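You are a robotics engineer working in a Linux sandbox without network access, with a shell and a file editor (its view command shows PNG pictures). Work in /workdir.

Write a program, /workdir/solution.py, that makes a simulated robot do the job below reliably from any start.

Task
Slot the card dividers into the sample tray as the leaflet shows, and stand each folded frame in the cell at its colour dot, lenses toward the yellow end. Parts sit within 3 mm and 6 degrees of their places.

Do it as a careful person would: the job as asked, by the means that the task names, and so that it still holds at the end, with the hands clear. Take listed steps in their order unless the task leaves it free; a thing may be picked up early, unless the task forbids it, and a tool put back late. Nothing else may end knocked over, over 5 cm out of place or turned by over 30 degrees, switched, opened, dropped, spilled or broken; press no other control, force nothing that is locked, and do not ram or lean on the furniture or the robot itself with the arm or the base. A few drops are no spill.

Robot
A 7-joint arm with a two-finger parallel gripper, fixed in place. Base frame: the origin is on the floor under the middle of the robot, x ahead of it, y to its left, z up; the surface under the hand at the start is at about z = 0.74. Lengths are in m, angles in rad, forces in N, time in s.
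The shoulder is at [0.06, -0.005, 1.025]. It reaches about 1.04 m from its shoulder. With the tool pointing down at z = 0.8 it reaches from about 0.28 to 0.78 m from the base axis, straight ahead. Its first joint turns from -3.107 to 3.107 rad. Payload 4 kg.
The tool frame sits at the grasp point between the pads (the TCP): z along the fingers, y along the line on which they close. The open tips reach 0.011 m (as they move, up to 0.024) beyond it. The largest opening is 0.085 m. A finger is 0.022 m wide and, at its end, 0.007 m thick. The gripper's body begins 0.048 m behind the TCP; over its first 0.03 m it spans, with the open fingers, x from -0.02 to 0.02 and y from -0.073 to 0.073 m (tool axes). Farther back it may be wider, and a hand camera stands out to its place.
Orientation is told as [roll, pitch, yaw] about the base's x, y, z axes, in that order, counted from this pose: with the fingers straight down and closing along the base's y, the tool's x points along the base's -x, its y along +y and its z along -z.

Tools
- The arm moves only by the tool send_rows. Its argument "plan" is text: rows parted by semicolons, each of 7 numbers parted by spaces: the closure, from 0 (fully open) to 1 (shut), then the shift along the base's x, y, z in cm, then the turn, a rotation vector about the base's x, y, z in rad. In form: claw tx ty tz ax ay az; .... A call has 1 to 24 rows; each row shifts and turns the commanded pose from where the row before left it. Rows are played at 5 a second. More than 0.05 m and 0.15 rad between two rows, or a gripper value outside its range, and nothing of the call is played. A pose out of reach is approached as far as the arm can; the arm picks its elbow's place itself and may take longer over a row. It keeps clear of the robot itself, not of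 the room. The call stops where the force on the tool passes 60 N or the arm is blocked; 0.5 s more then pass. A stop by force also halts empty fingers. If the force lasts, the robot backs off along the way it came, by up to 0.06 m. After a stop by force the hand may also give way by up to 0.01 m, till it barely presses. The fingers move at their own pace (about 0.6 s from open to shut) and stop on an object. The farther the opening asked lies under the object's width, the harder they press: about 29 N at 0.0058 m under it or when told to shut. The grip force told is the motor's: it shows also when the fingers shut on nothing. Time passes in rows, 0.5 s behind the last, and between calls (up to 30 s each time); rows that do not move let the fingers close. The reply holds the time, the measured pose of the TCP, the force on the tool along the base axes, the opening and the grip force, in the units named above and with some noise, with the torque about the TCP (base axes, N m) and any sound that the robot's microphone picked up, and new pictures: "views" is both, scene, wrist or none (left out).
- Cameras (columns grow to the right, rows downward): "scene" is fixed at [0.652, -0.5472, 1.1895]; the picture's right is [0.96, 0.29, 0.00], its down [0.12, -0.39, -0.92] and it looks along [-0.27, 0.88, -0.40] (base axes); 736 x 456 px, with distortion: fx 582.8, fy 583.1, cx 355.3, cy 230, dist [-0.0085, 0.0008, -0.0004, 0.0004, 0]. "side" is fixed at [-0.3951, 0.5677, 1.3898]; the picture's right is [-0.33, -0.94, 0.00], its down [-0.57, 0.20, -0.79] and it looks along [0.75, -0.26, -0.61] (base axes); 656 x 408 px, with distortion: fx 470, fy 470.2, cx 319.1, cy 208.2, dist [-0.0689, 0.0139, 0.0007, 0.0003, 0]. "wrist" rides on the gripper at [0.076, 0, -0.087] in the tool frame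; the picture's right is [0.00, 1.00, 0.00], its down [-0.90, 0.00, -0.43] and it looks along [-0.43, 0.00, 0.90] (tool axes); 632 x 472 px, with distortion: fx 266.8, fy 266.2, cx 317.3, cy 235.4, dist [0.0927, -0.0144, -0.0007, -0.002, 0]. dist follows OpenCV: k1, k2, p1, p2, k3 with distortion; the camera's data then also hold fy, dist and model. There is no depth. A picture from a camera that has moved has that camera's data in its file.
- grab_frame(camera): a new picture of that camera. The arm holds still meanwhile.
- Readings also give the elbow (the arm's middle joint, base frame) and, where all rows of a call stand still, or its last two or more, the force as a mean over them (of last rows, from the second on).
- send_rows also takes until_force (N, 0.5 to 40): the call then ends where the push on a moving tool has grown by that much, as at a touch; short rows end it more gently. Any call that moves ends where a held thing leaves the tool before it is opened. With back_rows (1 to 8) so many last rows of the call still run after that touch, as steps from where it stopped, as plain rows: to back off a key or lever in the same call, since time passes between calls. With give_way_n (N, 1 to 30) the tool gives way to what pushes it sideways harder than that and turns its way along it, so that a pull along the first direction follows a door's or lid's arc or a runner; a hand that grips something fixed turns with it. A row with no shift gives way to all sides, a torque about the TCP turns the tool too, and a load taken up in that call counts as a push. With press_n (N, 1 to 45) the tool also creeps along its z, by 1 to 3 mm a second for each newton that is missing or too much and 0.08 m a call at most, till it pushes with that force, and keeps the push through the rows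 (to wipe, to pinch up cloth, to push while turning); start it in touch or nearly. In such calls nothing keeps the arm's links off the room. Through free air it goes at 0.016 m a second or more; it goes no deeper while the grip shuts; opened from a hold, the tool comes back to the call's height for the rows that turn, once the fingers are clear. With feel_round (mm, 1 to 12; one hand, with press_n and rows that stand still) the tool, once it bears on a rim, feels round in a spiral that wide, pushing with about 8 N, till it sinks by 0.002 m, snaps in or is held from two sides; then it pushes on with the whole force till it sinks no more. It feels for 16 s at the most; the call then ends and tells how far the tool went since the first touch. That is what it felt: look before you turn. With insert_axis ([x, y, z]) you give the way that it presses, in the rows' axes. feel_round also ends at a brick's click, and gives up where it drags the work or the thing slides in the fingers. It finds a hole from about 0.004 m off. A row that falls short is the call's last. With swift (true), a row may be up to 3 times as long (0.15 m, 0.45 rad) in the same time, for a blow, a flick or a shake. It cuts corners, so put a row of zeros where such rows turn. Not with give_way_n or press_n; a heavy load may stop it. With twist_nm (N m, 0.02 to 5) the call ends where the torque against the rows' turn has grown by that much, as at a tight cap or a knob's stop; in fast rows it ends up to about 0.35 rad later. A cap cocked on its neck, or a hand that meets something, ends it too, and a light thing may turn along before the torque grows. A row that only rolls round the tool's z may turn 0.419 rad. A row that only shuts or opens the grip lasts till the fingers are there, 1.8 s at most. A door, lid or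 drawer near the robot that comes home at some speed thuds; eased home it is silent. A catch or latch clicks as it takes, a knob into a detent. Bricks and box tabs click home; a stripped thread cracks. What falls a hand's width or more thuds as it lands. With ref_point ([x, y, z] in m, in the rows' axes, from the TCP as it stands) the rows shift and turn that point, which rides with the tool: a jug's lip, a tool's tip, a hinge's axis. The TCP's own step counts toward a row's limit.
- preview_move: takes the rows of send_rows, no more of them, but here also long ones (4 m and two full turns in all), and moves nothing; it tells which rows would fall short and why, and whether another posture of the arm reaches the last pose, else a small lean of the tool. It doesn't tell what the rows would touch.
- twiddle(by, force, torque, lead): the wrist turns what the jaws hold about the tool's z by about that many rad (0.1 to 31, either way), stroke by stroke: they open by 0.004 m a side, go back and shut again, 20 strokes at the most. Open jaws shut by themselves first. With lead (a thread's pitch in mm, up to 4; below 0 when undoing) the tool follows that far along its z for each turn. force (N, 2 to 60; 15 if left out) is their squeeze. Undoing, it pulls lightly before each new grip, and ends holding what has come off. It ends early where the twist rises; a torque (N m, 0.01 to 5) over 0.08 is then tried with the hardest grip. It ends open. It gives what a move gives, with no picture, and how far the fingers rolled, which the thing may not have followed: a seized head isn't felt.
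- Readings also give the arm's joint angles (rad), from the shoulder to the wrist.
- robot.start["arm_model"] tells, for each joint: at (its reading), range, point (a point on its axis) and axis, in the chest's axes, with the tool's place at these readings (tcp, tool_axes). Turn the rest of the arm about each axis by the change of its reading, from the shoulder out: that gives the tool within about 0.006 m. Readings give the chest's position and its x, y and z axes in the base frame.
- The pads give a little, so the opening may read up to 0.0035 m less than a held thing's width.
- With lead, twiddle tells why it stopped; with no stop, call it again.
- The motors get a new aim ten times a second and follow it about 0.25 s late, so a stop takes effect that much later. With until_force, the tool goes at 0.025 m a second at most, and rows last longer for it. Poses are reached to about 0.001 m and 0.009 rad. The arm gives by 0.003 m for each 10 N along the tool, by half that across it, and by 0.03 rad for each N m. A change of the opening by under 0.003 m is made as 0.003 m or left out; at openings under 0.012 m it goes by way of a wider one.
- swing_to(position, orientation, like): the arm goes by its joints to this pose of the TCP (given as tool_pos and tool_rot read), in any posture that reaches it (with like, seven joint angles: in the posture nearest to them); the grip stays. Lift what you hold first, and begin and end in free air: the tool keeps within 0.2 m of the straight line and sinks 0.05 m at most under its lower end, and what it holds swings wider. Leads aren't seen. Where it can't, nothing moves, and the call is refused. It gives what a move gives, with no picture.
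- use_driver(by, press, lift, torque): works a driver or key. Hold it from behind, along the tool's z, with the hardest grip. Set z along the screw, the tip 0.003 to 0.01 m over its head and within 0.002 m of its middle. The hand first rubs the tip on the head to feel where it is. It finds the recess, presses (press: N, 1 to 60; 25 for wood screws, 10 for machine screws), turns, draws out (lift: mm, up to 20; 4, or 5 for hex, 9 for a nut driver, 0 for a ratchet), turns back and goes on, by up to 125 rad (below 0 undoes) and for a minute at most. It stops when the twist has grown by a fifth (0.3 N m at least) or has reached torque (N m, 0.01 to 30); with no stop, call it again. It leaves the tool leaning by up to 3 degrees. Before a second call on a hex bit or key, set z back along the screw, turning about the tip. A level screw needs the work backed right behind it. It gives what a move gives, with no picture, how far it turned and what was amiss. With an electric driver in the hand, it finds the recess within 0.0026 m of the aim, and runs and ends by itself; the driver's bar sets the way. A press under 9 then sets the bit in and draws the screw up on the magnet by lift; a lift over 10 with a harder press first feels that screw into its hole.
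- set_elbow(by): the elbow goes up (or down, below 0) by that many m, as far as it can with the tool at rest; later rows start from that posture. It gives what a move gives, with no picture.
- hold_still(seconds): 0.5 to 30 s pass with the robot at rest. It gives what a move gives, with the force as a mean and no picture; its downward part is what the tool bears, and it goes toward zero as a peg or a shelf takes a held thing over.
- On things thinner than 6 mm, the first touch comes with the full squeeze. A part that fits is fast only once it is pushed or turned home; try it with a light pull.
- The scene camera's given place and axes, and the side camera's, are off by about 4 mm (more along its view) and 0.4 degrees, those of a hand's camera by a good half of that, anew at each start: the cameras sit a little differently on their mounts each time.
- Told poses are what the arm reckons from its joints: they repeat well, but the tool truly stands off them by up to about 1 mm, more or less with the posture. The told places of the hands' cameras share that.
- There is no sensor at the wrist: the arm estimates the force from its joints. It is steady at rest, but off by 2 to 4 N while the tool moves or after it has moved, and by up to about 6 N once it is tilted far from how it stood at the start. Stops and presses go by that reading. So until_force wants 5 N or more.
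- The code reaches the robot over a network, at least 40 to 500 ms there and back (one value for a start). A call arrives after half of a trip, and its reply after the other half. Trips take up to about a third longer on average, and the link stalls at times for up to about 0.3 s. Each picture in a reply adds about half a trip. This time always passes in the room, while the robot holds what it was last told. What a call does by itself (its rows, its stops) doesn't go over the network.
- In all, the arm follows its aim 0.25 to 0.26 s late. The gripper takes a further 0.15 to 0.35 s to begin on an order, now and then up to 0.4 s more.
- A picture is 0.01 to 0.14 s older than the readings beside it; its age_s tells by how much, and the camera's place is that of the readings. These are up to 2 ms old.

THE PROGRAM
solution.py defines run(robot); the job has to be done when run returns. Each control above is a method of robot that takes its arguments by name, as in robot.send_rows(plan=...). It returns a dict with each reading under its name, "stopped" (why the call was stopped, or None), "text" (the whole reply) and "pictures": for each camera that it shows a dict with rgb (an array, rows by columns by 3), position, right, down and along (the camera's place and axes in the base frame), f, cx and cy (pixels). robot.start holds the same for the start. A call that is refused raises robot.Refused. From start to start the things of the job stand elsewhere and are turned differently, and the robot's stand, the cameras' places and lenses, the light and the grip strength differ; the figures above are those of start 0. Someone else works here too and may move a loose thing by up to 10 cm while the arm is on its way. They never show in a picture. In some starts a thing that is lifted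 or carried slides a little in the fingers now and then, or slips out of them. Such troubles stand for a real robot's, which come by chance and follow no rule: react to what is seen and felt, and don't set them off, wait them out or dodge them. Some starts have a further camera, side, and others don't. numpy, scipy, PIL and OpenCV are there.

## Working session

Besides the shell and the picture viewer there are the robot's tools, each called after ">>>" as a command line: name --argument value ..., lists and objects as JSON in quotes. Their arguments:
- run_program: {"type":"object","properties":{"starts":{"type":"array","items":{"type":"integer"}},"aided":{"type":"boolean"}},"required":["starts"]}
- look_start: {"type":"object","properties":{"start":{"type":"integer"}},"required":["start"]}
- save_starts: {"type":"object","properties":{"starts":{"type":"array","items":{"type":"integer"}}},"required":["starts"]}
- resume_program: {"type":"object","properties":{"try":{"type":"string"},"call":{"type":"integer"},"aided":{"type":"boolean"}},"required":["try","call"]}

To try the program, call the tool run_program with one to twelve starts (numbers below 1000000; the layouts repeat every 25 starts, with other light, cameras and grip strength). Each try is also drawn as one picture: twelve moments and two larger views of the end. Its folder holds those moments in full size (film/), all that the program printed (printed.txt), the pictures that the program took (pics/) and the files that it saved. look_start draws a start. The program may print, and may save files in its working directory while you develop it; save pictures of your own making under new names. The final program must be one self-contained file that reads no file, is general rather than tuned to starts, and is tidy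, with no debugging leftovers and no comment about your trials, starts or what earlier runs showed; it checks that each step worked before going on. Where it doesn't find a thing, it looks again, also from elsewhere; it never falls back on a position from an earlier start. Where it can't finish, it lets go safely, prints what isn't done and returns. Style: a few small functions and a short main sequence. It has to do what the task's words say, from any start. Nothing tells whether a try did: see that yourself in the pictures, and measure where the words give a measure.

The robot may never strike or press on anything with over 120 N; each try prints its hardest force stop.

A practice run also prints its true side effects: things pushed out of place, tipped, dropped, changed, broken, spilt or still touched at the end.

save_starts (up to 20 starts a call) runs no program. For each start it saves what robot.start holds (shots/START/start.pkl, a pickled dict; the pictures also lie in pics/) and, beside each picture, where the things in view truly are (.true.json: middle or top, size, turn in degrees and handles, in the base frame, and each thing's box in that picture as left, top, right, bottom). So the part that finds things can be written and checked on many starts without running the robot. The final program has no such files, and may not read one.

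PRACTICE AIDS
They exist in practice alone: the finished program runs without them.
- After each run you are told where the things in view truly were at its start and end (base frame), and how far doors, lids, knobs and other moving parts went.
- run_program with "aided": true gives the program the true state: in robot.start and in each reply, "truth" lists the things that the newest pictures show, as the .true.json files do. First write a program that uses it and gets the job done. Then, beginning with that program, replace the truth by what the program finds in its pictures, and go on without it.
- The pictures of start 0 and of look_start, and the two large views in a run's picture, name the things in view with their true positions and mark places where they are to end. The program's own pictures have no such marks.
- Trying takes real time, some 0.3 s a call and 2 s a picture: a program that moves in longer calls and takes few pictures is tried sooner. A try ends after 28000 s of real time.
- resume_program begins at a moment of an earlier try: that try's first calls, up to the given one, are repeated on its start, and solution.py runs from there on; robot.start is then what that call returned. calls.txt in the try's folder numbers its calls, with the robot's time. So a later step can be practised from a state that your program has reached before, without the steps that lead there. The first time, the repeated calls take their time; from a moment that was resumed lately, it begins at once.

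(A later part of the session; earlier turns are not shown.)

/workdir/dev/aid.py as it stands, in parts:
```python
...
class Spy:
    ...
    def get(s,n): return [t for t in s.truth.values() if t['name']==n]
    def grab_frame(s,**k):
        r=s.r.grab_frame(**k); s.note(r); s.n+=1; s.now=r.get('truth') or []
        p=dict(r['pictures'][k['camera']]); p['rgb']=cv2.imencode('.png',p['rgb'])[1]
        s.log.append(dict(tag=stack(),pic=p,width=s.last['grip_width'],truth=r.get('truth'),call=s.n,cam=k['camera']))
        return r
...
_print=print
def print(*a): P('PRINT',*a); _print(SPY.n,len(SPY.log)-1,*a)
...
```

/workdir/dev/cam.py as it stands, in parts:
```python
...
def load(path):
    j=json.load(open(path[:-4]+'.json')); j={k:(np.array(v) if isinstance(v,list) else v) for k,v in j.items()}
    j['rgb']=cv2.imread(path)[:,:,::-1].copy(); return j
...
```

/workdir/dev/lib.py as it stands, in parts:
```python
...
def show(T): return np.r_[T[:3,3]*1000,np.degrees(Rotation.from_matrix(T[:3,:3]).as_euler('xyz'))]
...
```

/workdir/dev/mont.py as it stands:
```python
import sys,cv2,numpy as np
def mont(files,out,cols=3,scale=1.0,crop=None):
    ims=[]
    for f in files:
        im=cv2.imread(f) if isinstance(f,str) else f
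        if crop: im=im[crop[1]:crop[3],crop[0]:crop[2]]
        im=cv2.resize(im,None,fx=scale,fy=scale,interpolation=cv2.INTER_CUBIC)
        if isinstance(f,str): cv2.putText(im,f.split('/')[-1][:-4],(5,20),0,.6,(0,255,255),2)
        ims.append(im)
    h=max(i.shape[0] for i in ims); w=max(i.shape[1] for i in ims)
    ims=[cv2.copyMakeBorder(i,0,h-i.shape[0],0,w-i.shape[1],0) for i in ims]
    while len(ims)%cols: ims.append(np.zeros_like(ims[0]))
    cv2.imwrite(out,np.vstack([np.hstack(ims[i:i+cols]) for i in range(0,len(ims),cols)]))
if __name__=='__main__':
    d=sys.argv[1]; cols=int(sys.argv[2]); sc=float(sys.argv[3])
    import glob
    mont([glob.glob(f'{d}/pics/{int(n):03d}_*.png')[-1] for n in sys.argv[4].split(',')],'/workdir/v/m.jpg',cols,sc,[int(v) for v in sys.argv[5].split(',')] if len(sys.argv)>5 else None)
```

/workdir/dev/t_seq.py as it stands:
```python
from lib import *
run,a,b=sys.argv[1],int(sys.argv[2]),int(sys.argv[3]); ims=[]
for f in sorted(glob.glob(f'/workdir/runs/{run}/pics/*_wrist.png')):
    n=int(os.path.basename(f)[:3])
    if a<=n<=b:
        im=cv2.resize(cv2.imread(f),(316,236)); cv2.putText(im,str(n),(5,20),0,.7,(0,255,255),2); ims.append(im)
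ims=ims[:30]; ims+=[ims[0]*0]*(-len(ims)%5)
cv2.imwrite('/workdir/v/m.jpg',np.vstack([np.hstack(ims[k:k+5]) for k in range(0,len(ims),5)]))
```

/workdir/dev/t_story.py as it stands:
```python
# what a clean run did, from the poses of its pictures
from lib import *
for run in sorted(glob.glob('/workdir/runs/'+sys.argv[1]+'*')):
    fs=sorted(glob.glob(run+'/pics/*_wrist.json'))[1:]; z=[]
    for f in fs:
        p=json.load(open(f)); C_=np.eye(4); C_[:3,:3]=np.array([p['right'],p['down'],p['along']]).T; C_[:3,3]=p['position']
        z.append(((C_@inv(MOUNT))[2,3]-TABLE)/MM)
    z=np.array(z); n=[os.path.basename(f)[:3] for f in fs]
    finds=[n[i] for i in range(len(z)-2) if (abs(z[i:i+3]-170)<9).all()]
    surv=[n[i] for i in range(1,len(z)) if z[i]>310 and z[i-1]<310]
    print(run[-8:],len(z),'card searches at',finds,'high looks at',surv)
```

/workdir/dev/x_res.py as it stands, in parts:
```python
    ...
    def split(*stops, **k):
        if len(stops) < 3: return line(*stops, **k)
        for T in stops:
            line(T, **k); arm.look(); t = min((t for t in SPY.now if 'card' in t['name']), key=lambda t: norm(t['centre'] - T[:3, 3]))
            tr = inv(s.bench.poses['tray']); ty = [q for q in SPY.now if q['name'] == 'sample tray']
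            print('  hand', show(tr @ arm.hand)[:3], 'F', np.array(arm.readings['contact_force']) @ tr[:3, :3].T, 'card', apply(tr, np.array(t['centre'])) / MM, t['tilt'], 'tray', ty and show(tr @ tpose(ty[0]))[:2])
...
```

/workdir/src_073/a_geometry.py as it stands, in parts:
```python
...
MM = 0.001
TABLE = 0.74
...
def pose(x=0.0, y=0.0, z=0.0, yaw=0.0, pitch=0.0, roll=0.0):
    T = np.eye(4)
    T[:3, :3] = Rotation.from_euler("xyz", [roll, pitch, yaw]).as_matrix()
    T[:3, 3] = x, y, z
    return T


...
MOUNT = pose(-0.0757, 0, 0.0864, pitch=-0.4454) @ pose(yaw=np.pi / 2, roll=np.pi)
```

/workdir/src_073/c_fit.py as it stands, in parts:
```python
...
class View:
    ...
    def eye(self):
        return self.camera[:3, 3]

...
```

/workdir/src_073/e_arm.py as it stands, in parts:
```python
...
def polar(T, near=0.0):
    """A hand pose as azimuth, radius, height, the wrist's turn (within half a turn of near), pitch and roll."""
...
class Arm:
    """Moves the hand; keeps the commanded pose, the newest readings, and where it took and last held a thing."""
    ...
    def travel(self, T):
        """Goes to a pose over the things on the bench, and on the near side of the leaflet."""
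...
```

>>> run_program --starts '[344]' --aided true

```text
start 344: the program ran to its end; ended at 173 s after 84 calls; force stops 0; side effects: none; picture: runs/074_start344/film.png
truly, at the start (base frame, m): sample tray middle [0.587, 0.464, 0.75], turned -54.0 degrees; long card divider middle [0.433, 0.307, 0.758], turned -38.0 degrees; long card divider middle [0.457, 0.336, 0.758], turned -38.0 degrees; short card divider middle [0.255, 0.672, 0.758], turned 43.0 degrees; short card divider middle [0.28, 0.646, 0.758], turned 43.0 degrees; short card divider middle [0.305, 0.619, 0.758], turned 43.0 degrees; short card divider middle [0.329, 0.593, 0.758], turned 43.0 degrees; short card divider middle [0.354, 0.567, 0.758], turned 43.0 degrees; sample frame middle [0.744, 0.314, 0.761], turned -122.0 degrees; sample frame middle [0.629, 0.189, 0.761], turned 46.0 degrees; sample frame middle [0.892, 0.14, 0.761], turned -24.0 degrees; sample frame middle [0.746, -0.007, 0.761], turned -35.0 degrees; sample frame middle [0.779, 0.247, 0.761], turned 36.0 degrees; sample frame middle [0.68, 0.127, 0.761], turned 67.0 degrees; long divider holder middle [0.445, 0.322, 0.746], turned -38.0 degrees; steel test ball middle [0.228, 0.478, 0.752], turned -35.0 degrees
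truly, at the end (base frame, m): sample tray middle [0.587, 0.464, 0.75], turned -54.0 degrees; long card divider middle [0.655, 0.508, 0.758], turned -54.0 degrees; long card divider middle [0.535, 0.421, 0.758], turned -54.0 degrees; short card divider middle [0.255, 0.672, 0.758], turned 43.0 degrees; short card divider middle [0.28, 0.646, 0.758], turned 43.0 degrees; short card divider middle [0.305, 0.619, 0.758], turned 43.0 degrees; short card divider middle [0.329, 0.593, 0.758], turned 43.0 degrees; short card divider middle [0.354, 0.567, 0.758], turned 43.0 degrees; sample frame middle [0.744, 0.314, 0.761], turned -122.0 degrees; sample frame middle [0.629, 0.189, 0.761], turned 46.0 degrees; sample frame middle [0.892, 0.14, 0.761], turned -24.0 degrees; sample frame middle [0.746, -0.007, 0.761], turned -35.0 degrees; sample frame middle [0.779, 0.247, 0.761], turned 36.0 degrees; sample frame middle [0.68, 0.127, 0.761], turned 67.0 degrees; long divider holder middle [0.444, 0.321, 0.746], turned -38.0 degrees; left temple middle [0.616, 0.197, 0.766], turned to 8.0 degrees (shut 8.0, open 90.0)
truly, parts that move: right temple turns from 0 (shut) to 90 (open) degrees: 0 at the start, 0 to 0 on the way, 0 at the end; left temple turns from 8 (shut) to 90 (open) degrees: 8 at the start, 8 to 8 on the way, 8 at the end
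mount [ 0.73  2.06 -0.96  0.14  0.02 -0.  ]
before tray est err [-0.16 -2.36 -0.08] card [-1.76 69.24 43.  ] yaw 1.0 tilt 11 [0.764, 0.803] hand [  58.76   65.94   62.4   -10.77   -2.29 -179.61] F [-0.3, -0.2, -1.0]
after True tray est err [-0.16 -2.36 -0.08] card [-1.17 70.05 33.  ] yaw 0.0 tilt 11 [0.755, 0.792] hand [  58.99   66.26   52.7   -10.77   -2.12 -179.61] F [0.0, 2.1, 2.7]
before tray est err [-0.16 -2.36 -0.08] card [-1.17 70.05 33.  ] yaw 0.0 tilt 11 [0.755, 0.791] hand [  58.99   66.26   52.7   -10.77   -2.12 -179.61] F [0.0, 2.1, 2.7]
after True tray est err [-0.16 -2.36 -0.08] card [-1.76 69.24 34.  ] yaw 1.0 tilt 11 [0.755, 0.793] hand [  59.12   65.93   52.9   -10.77   -2.18 -179.38] F [-2.4, 3.8, 4.2]
before tray est err [-0.16 -2.36 -0.08] card [-1.76 69.24 34.  ] yaw 1.0 tilt 11 [0.755, 0.793] hand [  59.12   65.93   52.9   -10.77   -2.18 -179.38] F [-2.4, 3.8, 4.2]
after True tray est err [-0.16 -2.36 -0.08] card [-0.58 70.86 31.  ] yaw 0.0 tilt 11 [0.755, 0.787] hand [  59.19   66.37   51.3   -11.12   -1.03 -179.72] F [-1.1, 3.3, 5.1]
True
end tray est err [ 0.43 -1.6  -0.09] card [ 0.37 73.88 18.  ] yaw 0.0 tilt 0 [0.744, 0.772] hand [ -0.63  72.5  104.7   -0.8   14.09 -90.33] F [1.3, 0.1, -1.2]
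before tray est err [-0.11 -0.95 -0.14] card [ -1.76 -75.37  45.  ] yaw 0.0 tilt 2 [0.765, 0.805] hand [ 59.05 -74.69  63.2    0.29  -2.29 179.71] F [1.0, 0.6, -0.9]
after True tray est err [-0.11 -0.95 -0.14] card [ -1.76 -75.37  33.  ] yaw 0.0 tilt 2 [0.753, 0.793] hand [ 58.81 -75.37  51.2    0.29  -2.29 179.82] F [1.5, 2.5, 1.3]
before tray est err [-0.11 -0.95 -0.14] card [ -1.76 -75.37  34.  ] yaw 0.0 tilt 2 [0.754, 0.794] hand [ 58.81 -75.37  51.2    0.29  -2.29 179.82] F [1.5, 2.5, 1.3]
after True tray est err [-0.11 -0.95 -0.14] card [  1.03 -74.93  34.  ] yaw 0.0 tilt 2 [0.754, 0.794] hand [ 61.26 -75.06  52.2    0.34  -2.41 179.76] F [-0.7, 3.2, 0.4]
before tray est err [-0.11 -0.95 -0.14] card [  1.03 -74.93  34.  ] yaw 0.0 tilt 2 [0.754, 0.794] hand [ 61.26 -75.06  52.2    0.34  -2.41 179.76] F [-0.7, 3.2, 0.4]
after True tray est err [-0.11 -0.95 -0.14] card [  0.22 -74.34  28.  ] yaw 0.0 tilt 0 [0.753, 0.783] hand [ 60.16 -74.87  48.2    0.23  -0.29 179.59] F [-3.9, 2.9, 2.5]
True
end tray est err [ 0.64 -1.05 -0.11] card [  0.22 -74.34  18.  ] yaw 0.0 tilt 0 [0.744, 0.772] hand [ -0.92 -74.38 104.5    0.11   0.11 -90.33] F [0.1, -0.4, -0.7]
```

```bash
cd /workdir/dev && cat > t_wall.py <<'EOF'
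from lib import *
rows=[]
for f in sorted(glob.glob('/workdir/runs/*/log.pkl')):
    n=os.path.basename(os.path.dirname(f))
    if int(n[:3])<44: continue
    try: L=pickle.load(open(f,'rb'))
    except Exception: continue
    M=L.get('moves') or []
    def H(m):
        r,p,y=m[2]['tool_rot']; return pose(*m[2]['tool_pos'],y,p,r)
    idx=[i for i in range(1,len(M)-3) if all(M[i+k][1]=='insert/feel' for k in range(3)) and M[i-1][1]!='insert/feel']
    txt=open(os.path.dirname(f)+'/log.txt').read().split('\n')
    for i in idx:
        home=[l.split()[-1] for l in txt if ' HOME long' in l and int(l.split()[0])>M[i][0]][:1]
        a,b,c,d=[H(M[i+k]) for k in (-1,0,1,2)]
        ax=-a[:3,0]; 
        rows.append((n,[(q-a)[:3,3]@ax/MM for q in (b,c,d)],[(q-a)[2,3]/MM for q in (b,c,d)],polar(a)[1],np.degrees(polar(a)[5]),[bool(M[i+k][2]['stopped']) for k in range(3)],home))
for r in rows: print(r[0],np.round(r[1],1),np.round(r[2],1),'r %.2f roll %.0f'%r[3:5],''.join('S' if s else '.' for s in r[5]),r[6])
EOF
python3 t_wall.py > /tmp/wall.txt; wc -l /tmp/wall.txt; grep -c True /tmp/wall.txt; grep -v True /tmp/wall.txt | head -30; echo; tail -50 /tmp/wall.txt
```

```text
103 /tmp/wall.txt
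98
044_start202 [-0.6  2.   1.6] [-10.6 -10.7 -12.3] r 0.59 roll -0 ... ['False']
045_start221 [-0.   1.   0.9] [-10.5  -9.9 -11.1] r 0.67 roll -0 ... ['False']
051_start119 [-1.3 -1.2 -0.9] [ -9.7  -9.6 -11.2] r 0.77 roll -11 ... ['False']
051_start244 [0.5 0.7 0.6] [ -9.8  -9.4 -11.5] r 0.77 roll -11 ... ['False']
053_start262 [0.5 1.4 2.1] [-11.7 -11.4 -12.3] r 0.65 roll 0 ..S ['False']

049_start235 [0.3 2.9 2. ] [-11.3 -11.2 -14.9] r 0.44 roll 0 ... ['True']
049_start239 [0.7 2.6 2.4] [-10.8 -10.3 -14. ] r 0.66 roll 0 ... ['True']
049_start239 [1.1 2.9 2.3] [-11.5 -11.1 -14.8] r 0.52 roll 0 ... ['True']
049_start241 [0.6 3.5 3.4] [-10.4 -10.  -14.9] r 0.62 roll 0 ... ['True']
049_start241 [0.5 3.4 2.7] [-11.8 -11.4 -14.9] r 0.47 roll 0 ... ['True']
049_start244 [1.4 2.6 2.3] [ -9.7 -11.2 -12.4] r 0.77 roll -11 ... ['True']
049_start244 [0.2 2.9 2.2] [-10.9 -10.8 -14.7] r 0.63 roll 0 ... ['True']
051_start119 [-1.3 -1.2 -0.9] [ -9.7  -9.6 -11.2] r 0.77 roll -11 ... ['False']
051_start119 [0.2 0.4 0.2] [ -9.5  -9.4 -10.1] r 0.77 roll -11 ... ['True']
051_start119 [0.5 2.4 1.4] [ -9.6 -10.  -13.6] r 0.63 roll 0 ... ['True']
051_start244 [0.5 0.7 0.6] [ -9.8  -9.4 -11.5] r 0.77 roll -11 ... ['False']
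051_start244 [0.6 0.8 0.4] [ -9.3  -9.  -10.7] r 0.77 roll -12 ... ['True']
051_start244 [0.3 2.8 2.2] [-10.7 -11.  -14.1] r 0.63 roll 0 ... ['True']
053_start244 [0.8 0.9 0.8] [ -9.3  -8.9 -10.8] r 0.77 roll -11 ... ['True']
053_start244 [0.7 2.4 1.9] [-11.6 -10.9 -14.9] r 0.63 roll 0 ... ['True']
053_start260 [-0.2  4.   2.9] [-11.2 -11.1 -14.9] r 0.59 roll 1 ... ['True']
053_start260 [0.1 4.6 3.2] [-11.7 -11.7 -15.7] r 0.44 roll -0 ... ['True']
053_start262 [0.5 1.4 2.1] [-11.7 -11.4 -12.3] r 0.65 roll 0 ..S ['False']
053_start262 [0.4 2.6 2.7] [-11.2 -10.5 -16. ] r 0.65 roll 1 ... ['True']
053_start262 [-0.1  2.8  2.2] [-10.8 -11.  -14.5] r 0.50 roll -0 ... ['True']
053_start269 [0.5 0.6 0.8] [-10.8 -10.4 -11.8] r 0.77 roll -11 ... ['True']
053_start269 [-0.1  2.7  2.4] [-11.5 -10.8 -12.9] r 0.63 roll 0 ... ['True']
053_start273 [-0.8  2.1  2.4] [-11.7 -11.6 -16.3] r 0.72 roll -2 ... ['True']
053_start273 [0.2 2.3 1.7] [-10.8 -10.2 -14.3] r 0.58 roll 0 ... ['True']
055_start320 [-0.2  3.5  3.2] [-11.9 -11.4 -15.8] r 0.68 roll 0 ... ['True']
055_start320 [0.5 2.9 1.8] [-11.7 -11.5 -14.9] r 0.54 roll 0 ... ['True']
055_start321 [0.6 3.  3.1] [-11.3 -10.9 -15.4] r 0.67 roll 0 ... ['True']
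055_start321 [-0.4  2.8  3. ] [ -9.8 -10.8 -15.1] r 0.53 roll 0 ... ['True']
055_start322 [0.2 3.3 3.3] [-11.3 -11.4 -15.7] r 0.58 roll -0 ... ['True']
055_start322 [0.7 2.6 2.1] [-12.2 -11.8 -15.6] r 0.43 roll -0 ... ['True']
055_start323 [0.  1.  0.6] [-11.5 -11.2 -12.4] r 0.72 roll -2 ... ['True']
055_start323 [-0.1  2.1  1.6] [-10.5 -10.4 -14.3] r 0.58 roll -0 ... ['True']
055_start324 [0.1 3.1 3.1] [-11.6 -11.3 -17.4] r 0.62 roll 0 ... ['True']
055_start324 [0.6 2.9 2. ] [-11.4 -10.3 -15.2] r 0.48 roll -0 ... ['True']
055_start325 [0.4 2.5 2.5] [-11.6 -10.9 -12.8] r 0.62 roll 0 ..S ['True']
055_start325 [0.7 2.8 2.3] [-11.2 -10.9 -14.7] r 0.47 roll -0 ... ['True']
055_start326 [0.4 2.9 2.7] [-11.7 -11.1 -14.6] r 0.66 roll 1 ... ['True']
055_start326 [0.6 3.3 2.5] [-11.9 -11.3 -15.9] r 0.51 roll 0 ... ['True']
055_start327 [-1.9  0.1 -1.6] [-10.8 -10.  -15.5] r 0.73 roll -1 ... ['True']
055_start327 [1.  3.  2.5] [-11.9 -11.  -15.9] r 0.59 roll 1 ... ['True']
055_start328 [1.  2.6 2.1] [-11.4 -10.8 -13.9] r 0.65 roll 0 ... ['True']
055_start328 [0.9 2.7 2.3] [-11.6 -11.2 -14.5] r 0.50 roll 0 ... ['True']
055_start329 [0.2 1.4 1.8] [ -9.9  -9.4 -12.9] r 0.59 roll 0 ... ['True']
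055_start329 [0.4 3.  2.4] [-11.3 -11.5 -15.5] r 0.44 roll 0 ... ['True']
055_start330 [0.3 2.4 1.7] [-12.1 -11.1 -14.1] r 0.55 roll 0 ... ['True']
055_start330 [0.7 3.2 2.7] [-11.1 -10.6 -14.5] r 0.41 roll 0 ... ['True']
055_start331 [0.4 3.  2.8] [-11.6 -11.4 -15.5] r 0.59 roll 0 ... ['True']
055_start331 [0.6 2.7 2.1] [-11.3 -11.  -14.9] r 0.45 roll 1 ... ['True']
074_start344 [0.6 0.7 0.9] [ -9.7  -9.5 -11.1] r 0.77 roll -11 ... ['True']
074_start344 [0.2 2.6 1.7] [-12. -11. -15.] r 0.63 roll 0 ... ['True']
```

```bash
cd /workdir/dev && python3 t_story.py 073 && python3 t_seq.py 073_start348 200 345
```

```text
start342 78 card searches at [] high looks at []
start343 77 card searches at [] high looks at []
start344 57 card searches at ['063', '108', '156', '207', '249'] high looks at []
start345 86 card searches at [] high looks at ['312']
start346 78 card searches at [] high looks at []
start347 77 card searches at [] high looks at []
start348 170 card searches at ['080', '125', '506', '509', '533', '535', '560', '562', '589', '591', '616', '618', '642', '644'] high looks at ['490', '518', '544', '573', '601', '626']
start349 77 card searches at [] high looks at []
start350 94 card searches at ['052', '084', '109'] high looks at []
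start351 82 card searches at [] high looks at []
```

View /workdir/v/m.jpg

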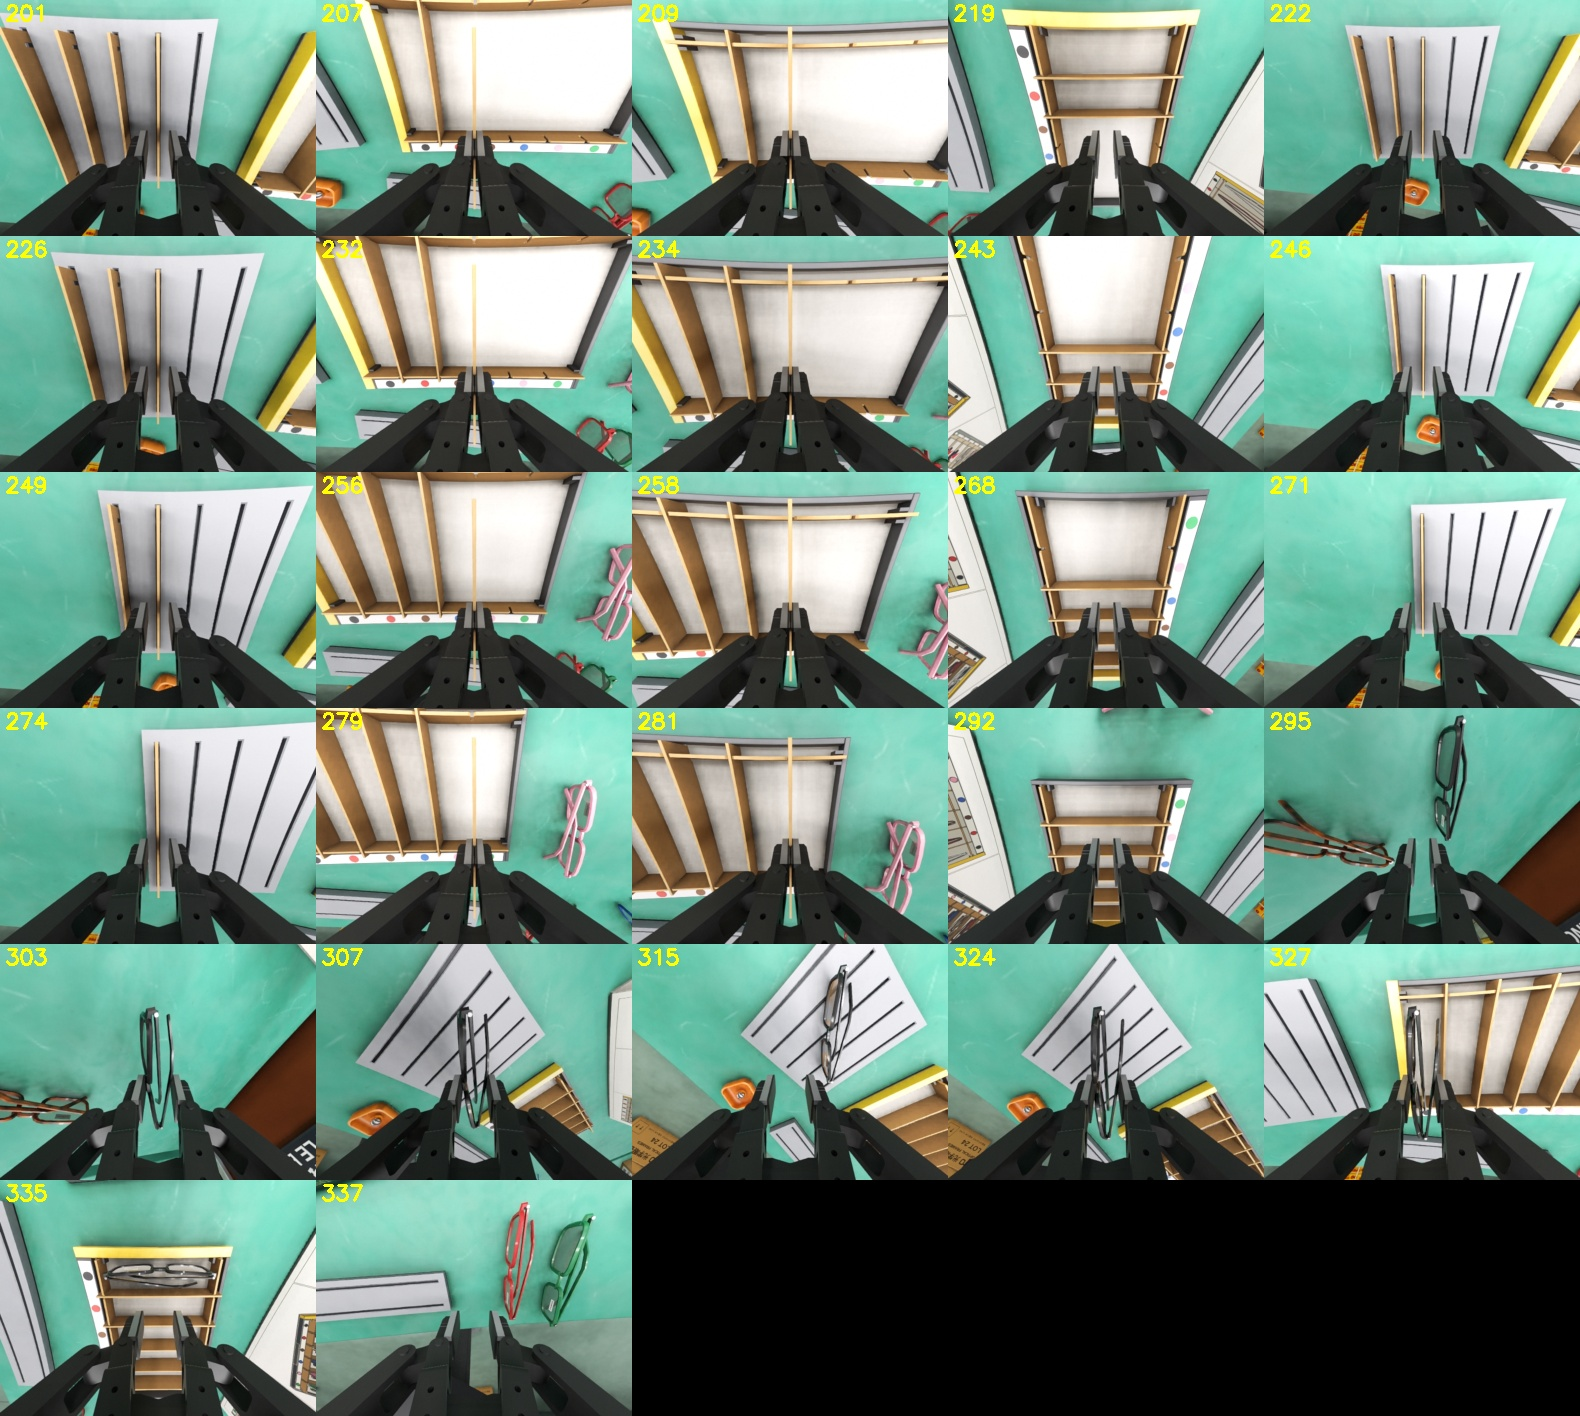

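```bash
cd /workdir && ls runs/073_start348/pics/*_wrist.png | sed 's/.*\///;s/_wrist.png//' | tr '\n' ' '; python3 -c "
import cv2,numpy as np,glob,os
fs={int(os.path.basename(f)[:3]):f for f in glob.glob('runs/073_start348/pics/*_wrist.png')}
ns=[324,327,335]+[n for n in sorted(fs) if 345<n<366][:3]
a=[cv2.imread(fs[n]) for n in ns]
for im,n in zip(a,ns): cv2.putText(im,str(n),(5,20),0,.7,(0,255,255),2)
cv2.imwrite('v/m.jpg',np.vstack([np.hstack(a[:3]),np.hstack(a[3:])]))"
```

```text
000 007 009 011 014 016 018 021 023 026 028 031 034 038 040 049 051 062 065 069 077 080 082 085 090 099 110 112 122 125 127 130 133 142 155 157 172 175 178 185 187 194 198 201 207 209 219 222 226 232 234 243 246 249 256 258 268 271 274 279 281 292 295 303 307 315 324 327 335 337 347 349 357 361 369 372 381 391 393 401 405 413 415 424 427 436 439 447 451 460 462 470 473 476 479 481 483 485 487 490 492 494 496 498 501 503 506 509 511 514 518 520 522 524 526 529 531 533 535 538 541 544 546 548 550 552 554 556 560 562 564 567 570 573 575 577 579 582 584 586 589 591 593 597 601 603 605 607 609 611 613 616 618 620 623 626 628 630 632 634 636 638 642 644 646 649 652 655 658 661 664 
```

View /workdir/v/m.jpg

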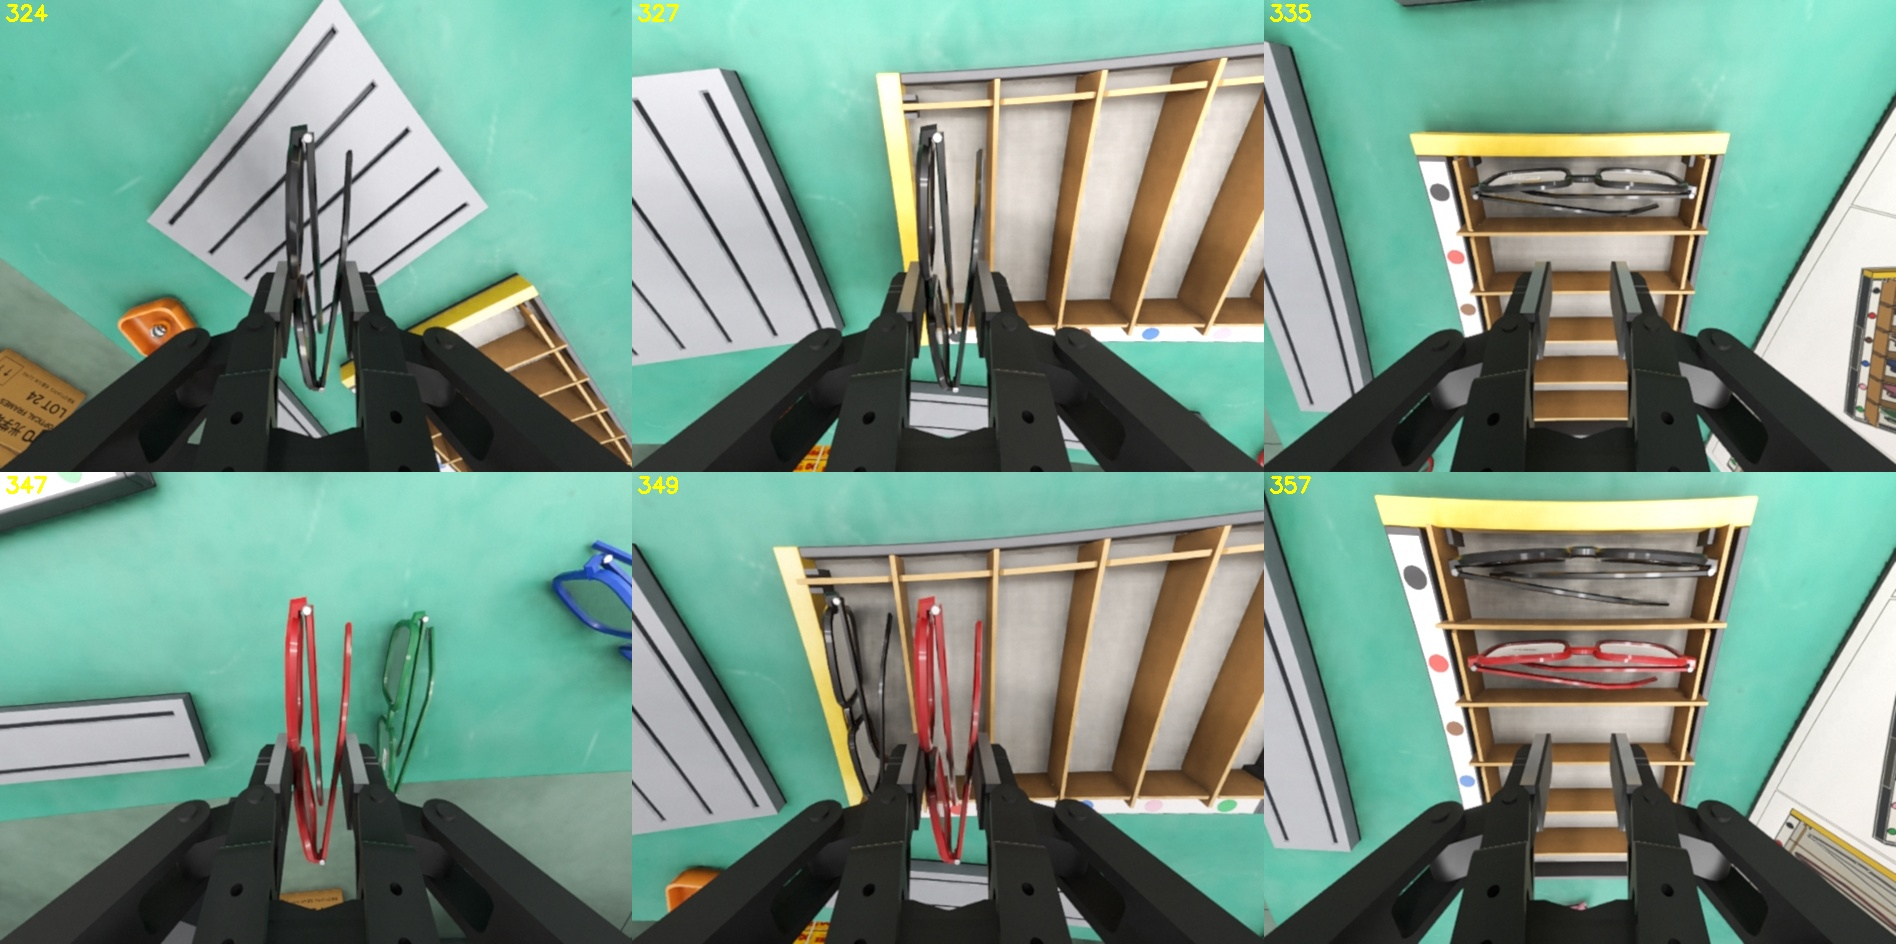

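```bash
cd /workdir && python3 -c "
import cv2,numpy as np,glob,os
fs={int(os.path.basename(f)[:3]):f for f in glob.glob('runs/073_start348/pics/*_wrist.png')}
ns=[381,470,473,476,487,509]
a=[cv2.imread(fs[n]) for n in ns]
for im,n in zip(a,ns): cv2.putText(im,str(n),(5,20),0,.7,(0,255,255),2)
cv2.imwrite('v/m.jpg',np.vstack([np.hstack(a[:3]),np.hstack(a[3:])]))"; cd dev; python3 - <<'EOF'
from lib import *
for f in sorted(glob.glob('/workdir/runs/073_start348/pics/*_wrist.json')):
    n=int(os.path.basename(f)[:3])
    if 325<n<512:
        p=json.load(open(f)); C_=np.eye(4); C_[:3,:3]=np.array([p['right'],p['down'],p['along']]).T; C_[:3,3]=p['position']
        H=C_@inv(MOUNT); T=pose(.456,.502,TABLE,np.radians(-36))@pose(.004,.007)
        print(n,show(inv(T)@H).round(),np.round(polar(H),2))
EOF
```

```text
327 [-126.   -1.   96.   -0.    0.  -92.] [ 1.09  0.65  0.84 -0.19  0.   -0.  ]
335 [-101.   -1.  111.   -0.   -0.   -0.] [ 1.05  0.65  0.85  1.46 -0.   -0.  ]
337 [ 146. -251.  107.   -0.   -0. -105.] [ 0.53  0.43  0.85  0.16 -0.   -0.  ]
347 [ 206. -236.  107.   -0.   -0. -105.] [ 0.42  0.47  0.85  0.26 -0.   -0.  ]
349 [-76.  -1.  95.  -0.  -0. -93.] [ 1.01  0.65  0.83 -0.12 -0.   -0.  ]
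357 [-51.  -1. 110.   0.  -0.  -0.] [ 0.98  0.65  0.85  1.54 -0.01  0.  ]
361 [414.  -8. 111.  -1. -14.  69.] [ 0.34  0.78  0.85 -2.9  -0.25 -0.02]
369 [455. -56. 105.  -0. -11.  69.] [ 0.26  0.76  0.85 -2.82 -0.2  -0.01]
372 [-307.  -12.  112.   -0.  -19. -150.] [ 1.36  0.69  0.85 -1.46 -0.33 -0.  ]
381 [-310.  -78.  118.   -0.   -0. -150.] [ 1.4   0.63  0.86 -1.5  -0.01 -0.  ]
391 [-311.  -13.  120.   -0.   -0. -149.] [ 1.36  0.69  0.86 -1.45 -0.   -0.  ]
393 [-28.  -1.  93.   0.   0. -93.] [ 0.94  0.64  0.83 -0.04  0.    0.  ]
401 [-53.  -1. 109.  -0.  -0. 180.] [ 0.98  0.65  0.85 -1.61 -0.   -0.01]
405 [ 381. -302.  105.    0.   -0.  -51.] [ 0.07  0.53  0.85  1.56 -0.    0.  ]
413 [ 404. -244.  106.    0.   -0.  -51.] [ 0.12  0.59  0.85  1.51 -0.    0.  ]
415 [ 22.  -1.  93.  -0.   0. -93.] [ 0.86  0.65  0.83  0.03  0.   -0.  ]
424 [  -3.   -1.  108.   -0.   -0. -180.] [ 0.9   0.65  0.85 -1.53 -0.   -0.  ]
427 [169. -27. 104.  -0.  -0.  94.] [ 0.63  0.65  0.84 -2.76 -0.01 -0.  ]
436 [226. -52. 107.   0.   0.  95.] [ 0.54  0.65  0.85 -2.65  0.    0.  ]
439 [ 71.  -1.  93.  -1.   1. -92.] [ 0.79  0.65  0.83  0.11  0.02 -0.01]
447 [ 46.  -0. 109.  -0.  -0. 180.] [ 0.83  0.65  0.85 -1.46 -0.   -0.  ]
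451 [ 198. -274.  105.   -0.   -0. -107.] [ 0.39  0.44  0.84  0.26 -0.   -0.01]
460 [ 261. -261.  107.   -0.   -0. -107.] [ 0.3   0.48  0.85  0.35 -0.   -0.  ]
462 [121.  -0.  93.  -1.   0. -92.] [ 0.71  0.66  0.83  0.19  0.   -0.02]
470 [ 96.  -1. 108.  -0.  -0. 180.] [ 0.75  0.66  0.85 -1.38 -0.01 -0.  ]
473 [-102.   -0.  108.    0.   -0.   -1.] [ 1.05  0.65  0.85  1.45 -0.    0.  ]
476 [-52.  -0. 109.   0.  -0.  -0.] [ 0.98  0.65  0.85  1.53 -0.    0.  ]
479 [-52.  -0. 108.   0.  -0. 180.] [ 0.98  0.65  0.85 -1.61 -0.    0.  ]
481 [ -3.  -1. 109.  -0.  -0. 180.] [ 0.9   0.65  0.85 -1.53 -0.   -0.  ]
483 [ 46.  -1. 108.   0.  -0. 180.] [ 0.83  0.65  0.85 -1.46 -0.    0.  ]
485 [ 96.  -0. 108.   0.  -0. 180.] [ 0.75  0.66  0.85 -1.38 -0.    0.  ]
487 [-72. -31. 108.   0.  -0. -92.] [ 1.01  0.62  0.85 -0.11 -0.    0.  ]
490 [ 500. -497.  337.   -0.   -0.  -75.] [-0.35  0.55  1.08  1.56 -0.01 -0.  ]
492 [ 426. -336.  337.   -0.   -0.  -56.] [-0.03  0.55  1.08  1.57 -0.01 -0.  ]
494 [ 306. -209.  337.   -0.   -0.  -38.] [ 0.29  0.55  1.08  1.57 -0.01 -0.  ]
496 [ 150. -126.  337.   -0.   -0.  -19.] [ 0.61  0.55  1.08  1.57 -0.01 -0.  ]
498 [-23. -96. 337.   0.  -1.  -1.] [ 0.93  0.55  1.08  1.56 -0.01  0.  ]
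501 [-196. -122.  337.   -0.   -0.   17.] [ 1.25  0.55  1.08  1.57 -0.   -0.  ]
503 [-353. -201.  337.   -0.   -0.   35.] [ 1.57  0.55  1.08  1.56 -0.01 -0.  ]
506 [-312.  -39.  167.   -0.   -0.  -85.] [ 1.38  0.67  0.91 -0.35 -0.01 -0.01]
509 [ 70.   0. 167.  -0.  -0. 180.] [ 0.79  0.65  0.91 -1.42 -0.01 -0.01]
511 [-31.  -0. 168.  -0.  -0. 180.] [ 0.95  0.65  0.91 -1.58 -0.   -0.  ]
```

View /workdir/v/m.jpg

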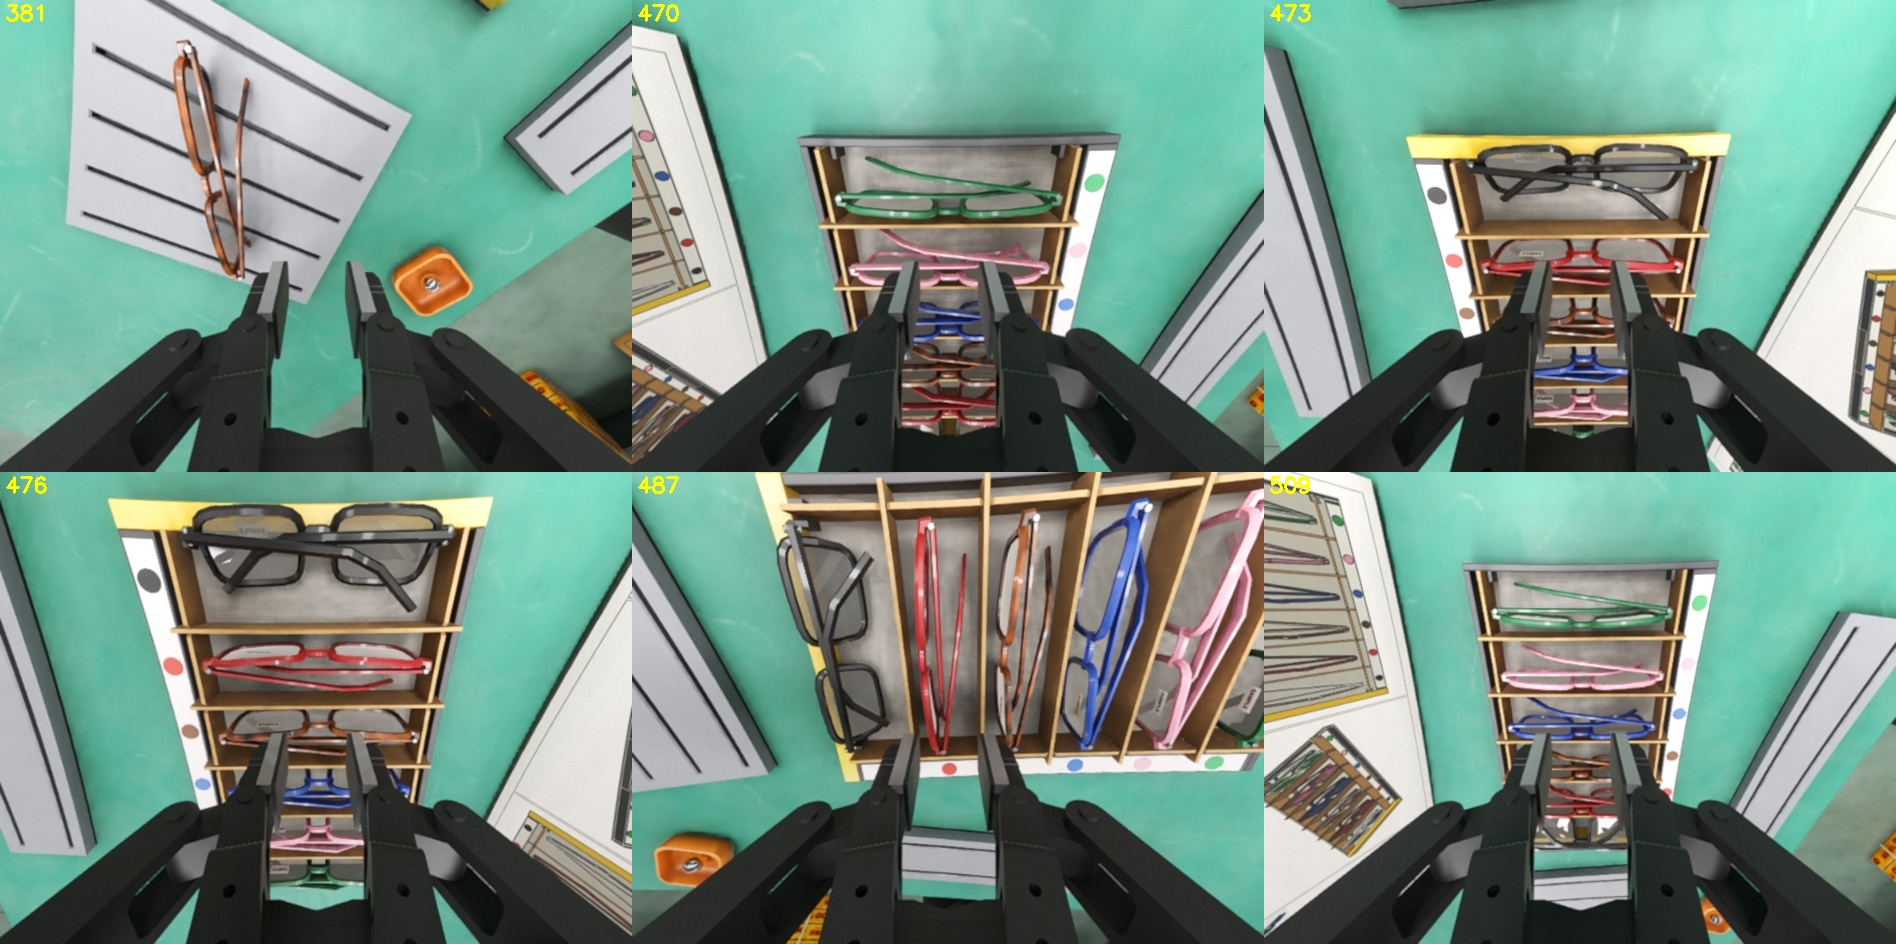

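```bash
cd /workdir && python3 -c "
import cv2,numpy as np,glob,os
fs={int(os.path.basename(f)[:3]):f for f in glob.glob('runs/073_start348/pics/*_wrist.png')}
ns=[369,372,391,393,401,415]
a=[cv2.imread(fs[n]) for n in ns]
for im,n in zip(a,ns): cv2.putText(im,str(n),(5,20),0,.7,(0,255,255),2)
cv2.imwrite('v/m.jpg',np.vstack([np.hstack(a[:3]),np.hstack(a[3:])]))"; sed -n 325,385p runs/073_start348/calls.txt | tr '\n' ';'; ls runs/073_start348/film
```

```text
325 574.0 s send_rows;326 574.9 s send_rows;327 576.9 s send_rows;328 577.8 s send_rows;329 579.1 s send_rows;330 580.4 s send_rows;331 580.5 s grab_frame;332 587.0 s send_rows;333 589.0 s send_rows;334 589.2 s grab_frame;335 590.2 s send_rows;336 591.1 s send_rows;337 592.0 s send_rows;338 594.3 s send_rows;339 595.2 s send_rows;340 596.8 s send_rows;341 598.6 s send_rows;342 600.7 s send_rows;343 600.9 s grab_frame;344 602.4 s send_rows;345 604.0 s send_rows;346 604.8 s send_rows;347 606.5 s send_rows;348 608.5 s send_rows;349 609.4 s send_rows;350 610.7 s send_rows;351 611.8 s send_rows;352 611.9 s grab_frame;353 617.5 s send_rows;354 617.6 s grab_frame;355 618.8 s send_rows;356 619.9 s send_rows;357 622.9 s send_rows;358 623.8 s send_rows;359 624.9 s send_rows;360 626.1 s send_rows;361 630.0 s send_rows;362 630.2 s grab_frame;363 636.8 s send_rows;364 639.8 s send_rows;365 640.0 s grab_frame;366 641.2 s send_rows;367 642.9 s send_rows;368 643.8 s send_rows;369 645.8 s send_rows;370 646.7 s send_rows;371 648.0 s send_rows;372 649.2 s send_rows;373 649.4 s grab_frame;374 654.6 s send_rows;375 654.7 s grab_frame;376 656.0 s send_rows;377 656.9 s send_rows;378 657.8 s send_rows;379 660.1 s send_rows;380 660.9 s send_rows;381 662.6 s send_rows;382 664.4 s send_rows;383 668.3 s send_rows;384 668.5 s grab_frame;385 672.9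 s send_rows;00_0s.png
01_64s.png
02_119s.png
03_168s.png
04_240s.png
05_299s.png
06_409s.png
07_512s.png
08_711s.png
09_996s.png
10_1106s.png
11_1302s.png
```

View /workdir/v/m.jpg

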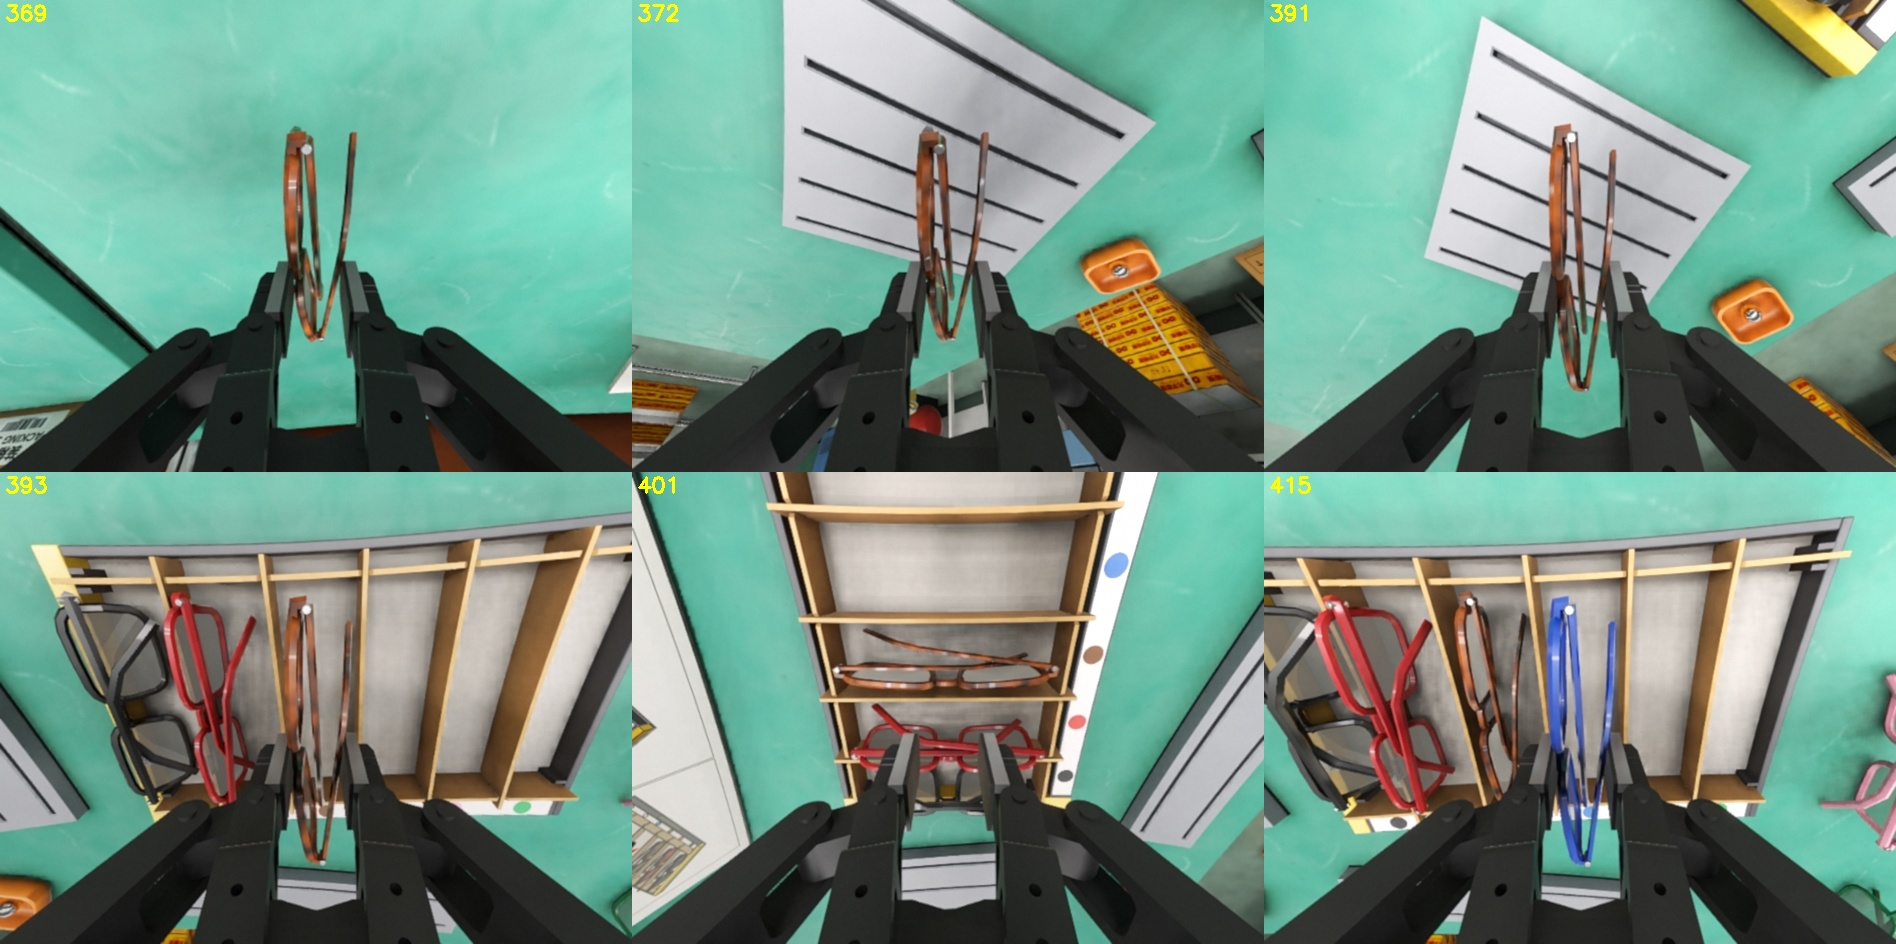

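```bash
cd /workdir && python3 - <<'EOF'
import json,numpy as np
p=json.load(open('runs/073_start348/pics/372_wrist.json'))
open('dev/x_knock.py','w').write(f'''
def run(robot):
    global SPY; SPY=Spy(robot)
    arm=Arm(SPY); arm.claw=1.0
    C_=np.eye(4); C_[:3,:3]=np.array({[p['right'],p['down'],p['along']]}).T; C_[:3,3]={p['position']}
    C_[:3,:3]=Rotation.from_matrix(C_[:3,:3]).as_matrix()
    def tell(tag):
        SPY.grab_frame(camera='scene'); a=SPY.now; SPY.grab_frame(camera='wrist')
        _print(tag,polar(arm.hand),[(t['centre'],t['tilt'],t['foot_top_z']) for t in a+SPY.now if t['name']=='sample frame' and (t['centre'][1]>0.5 or t['centre'][2]>0.78)])
    tell('before')
    play=Arm.play
    def pl(self,poses,**k):
        for T in poses: _print(polar(T))
        return play(self,poses,**k)
    Arm.play=pl
    arm.travel(C_@inv(MOUNT)); tell('after')
''')
EOF
python3 dev/build.py src/z_main.py dev/aid.py dev/x_knock.py
```

```text
(no output)
```

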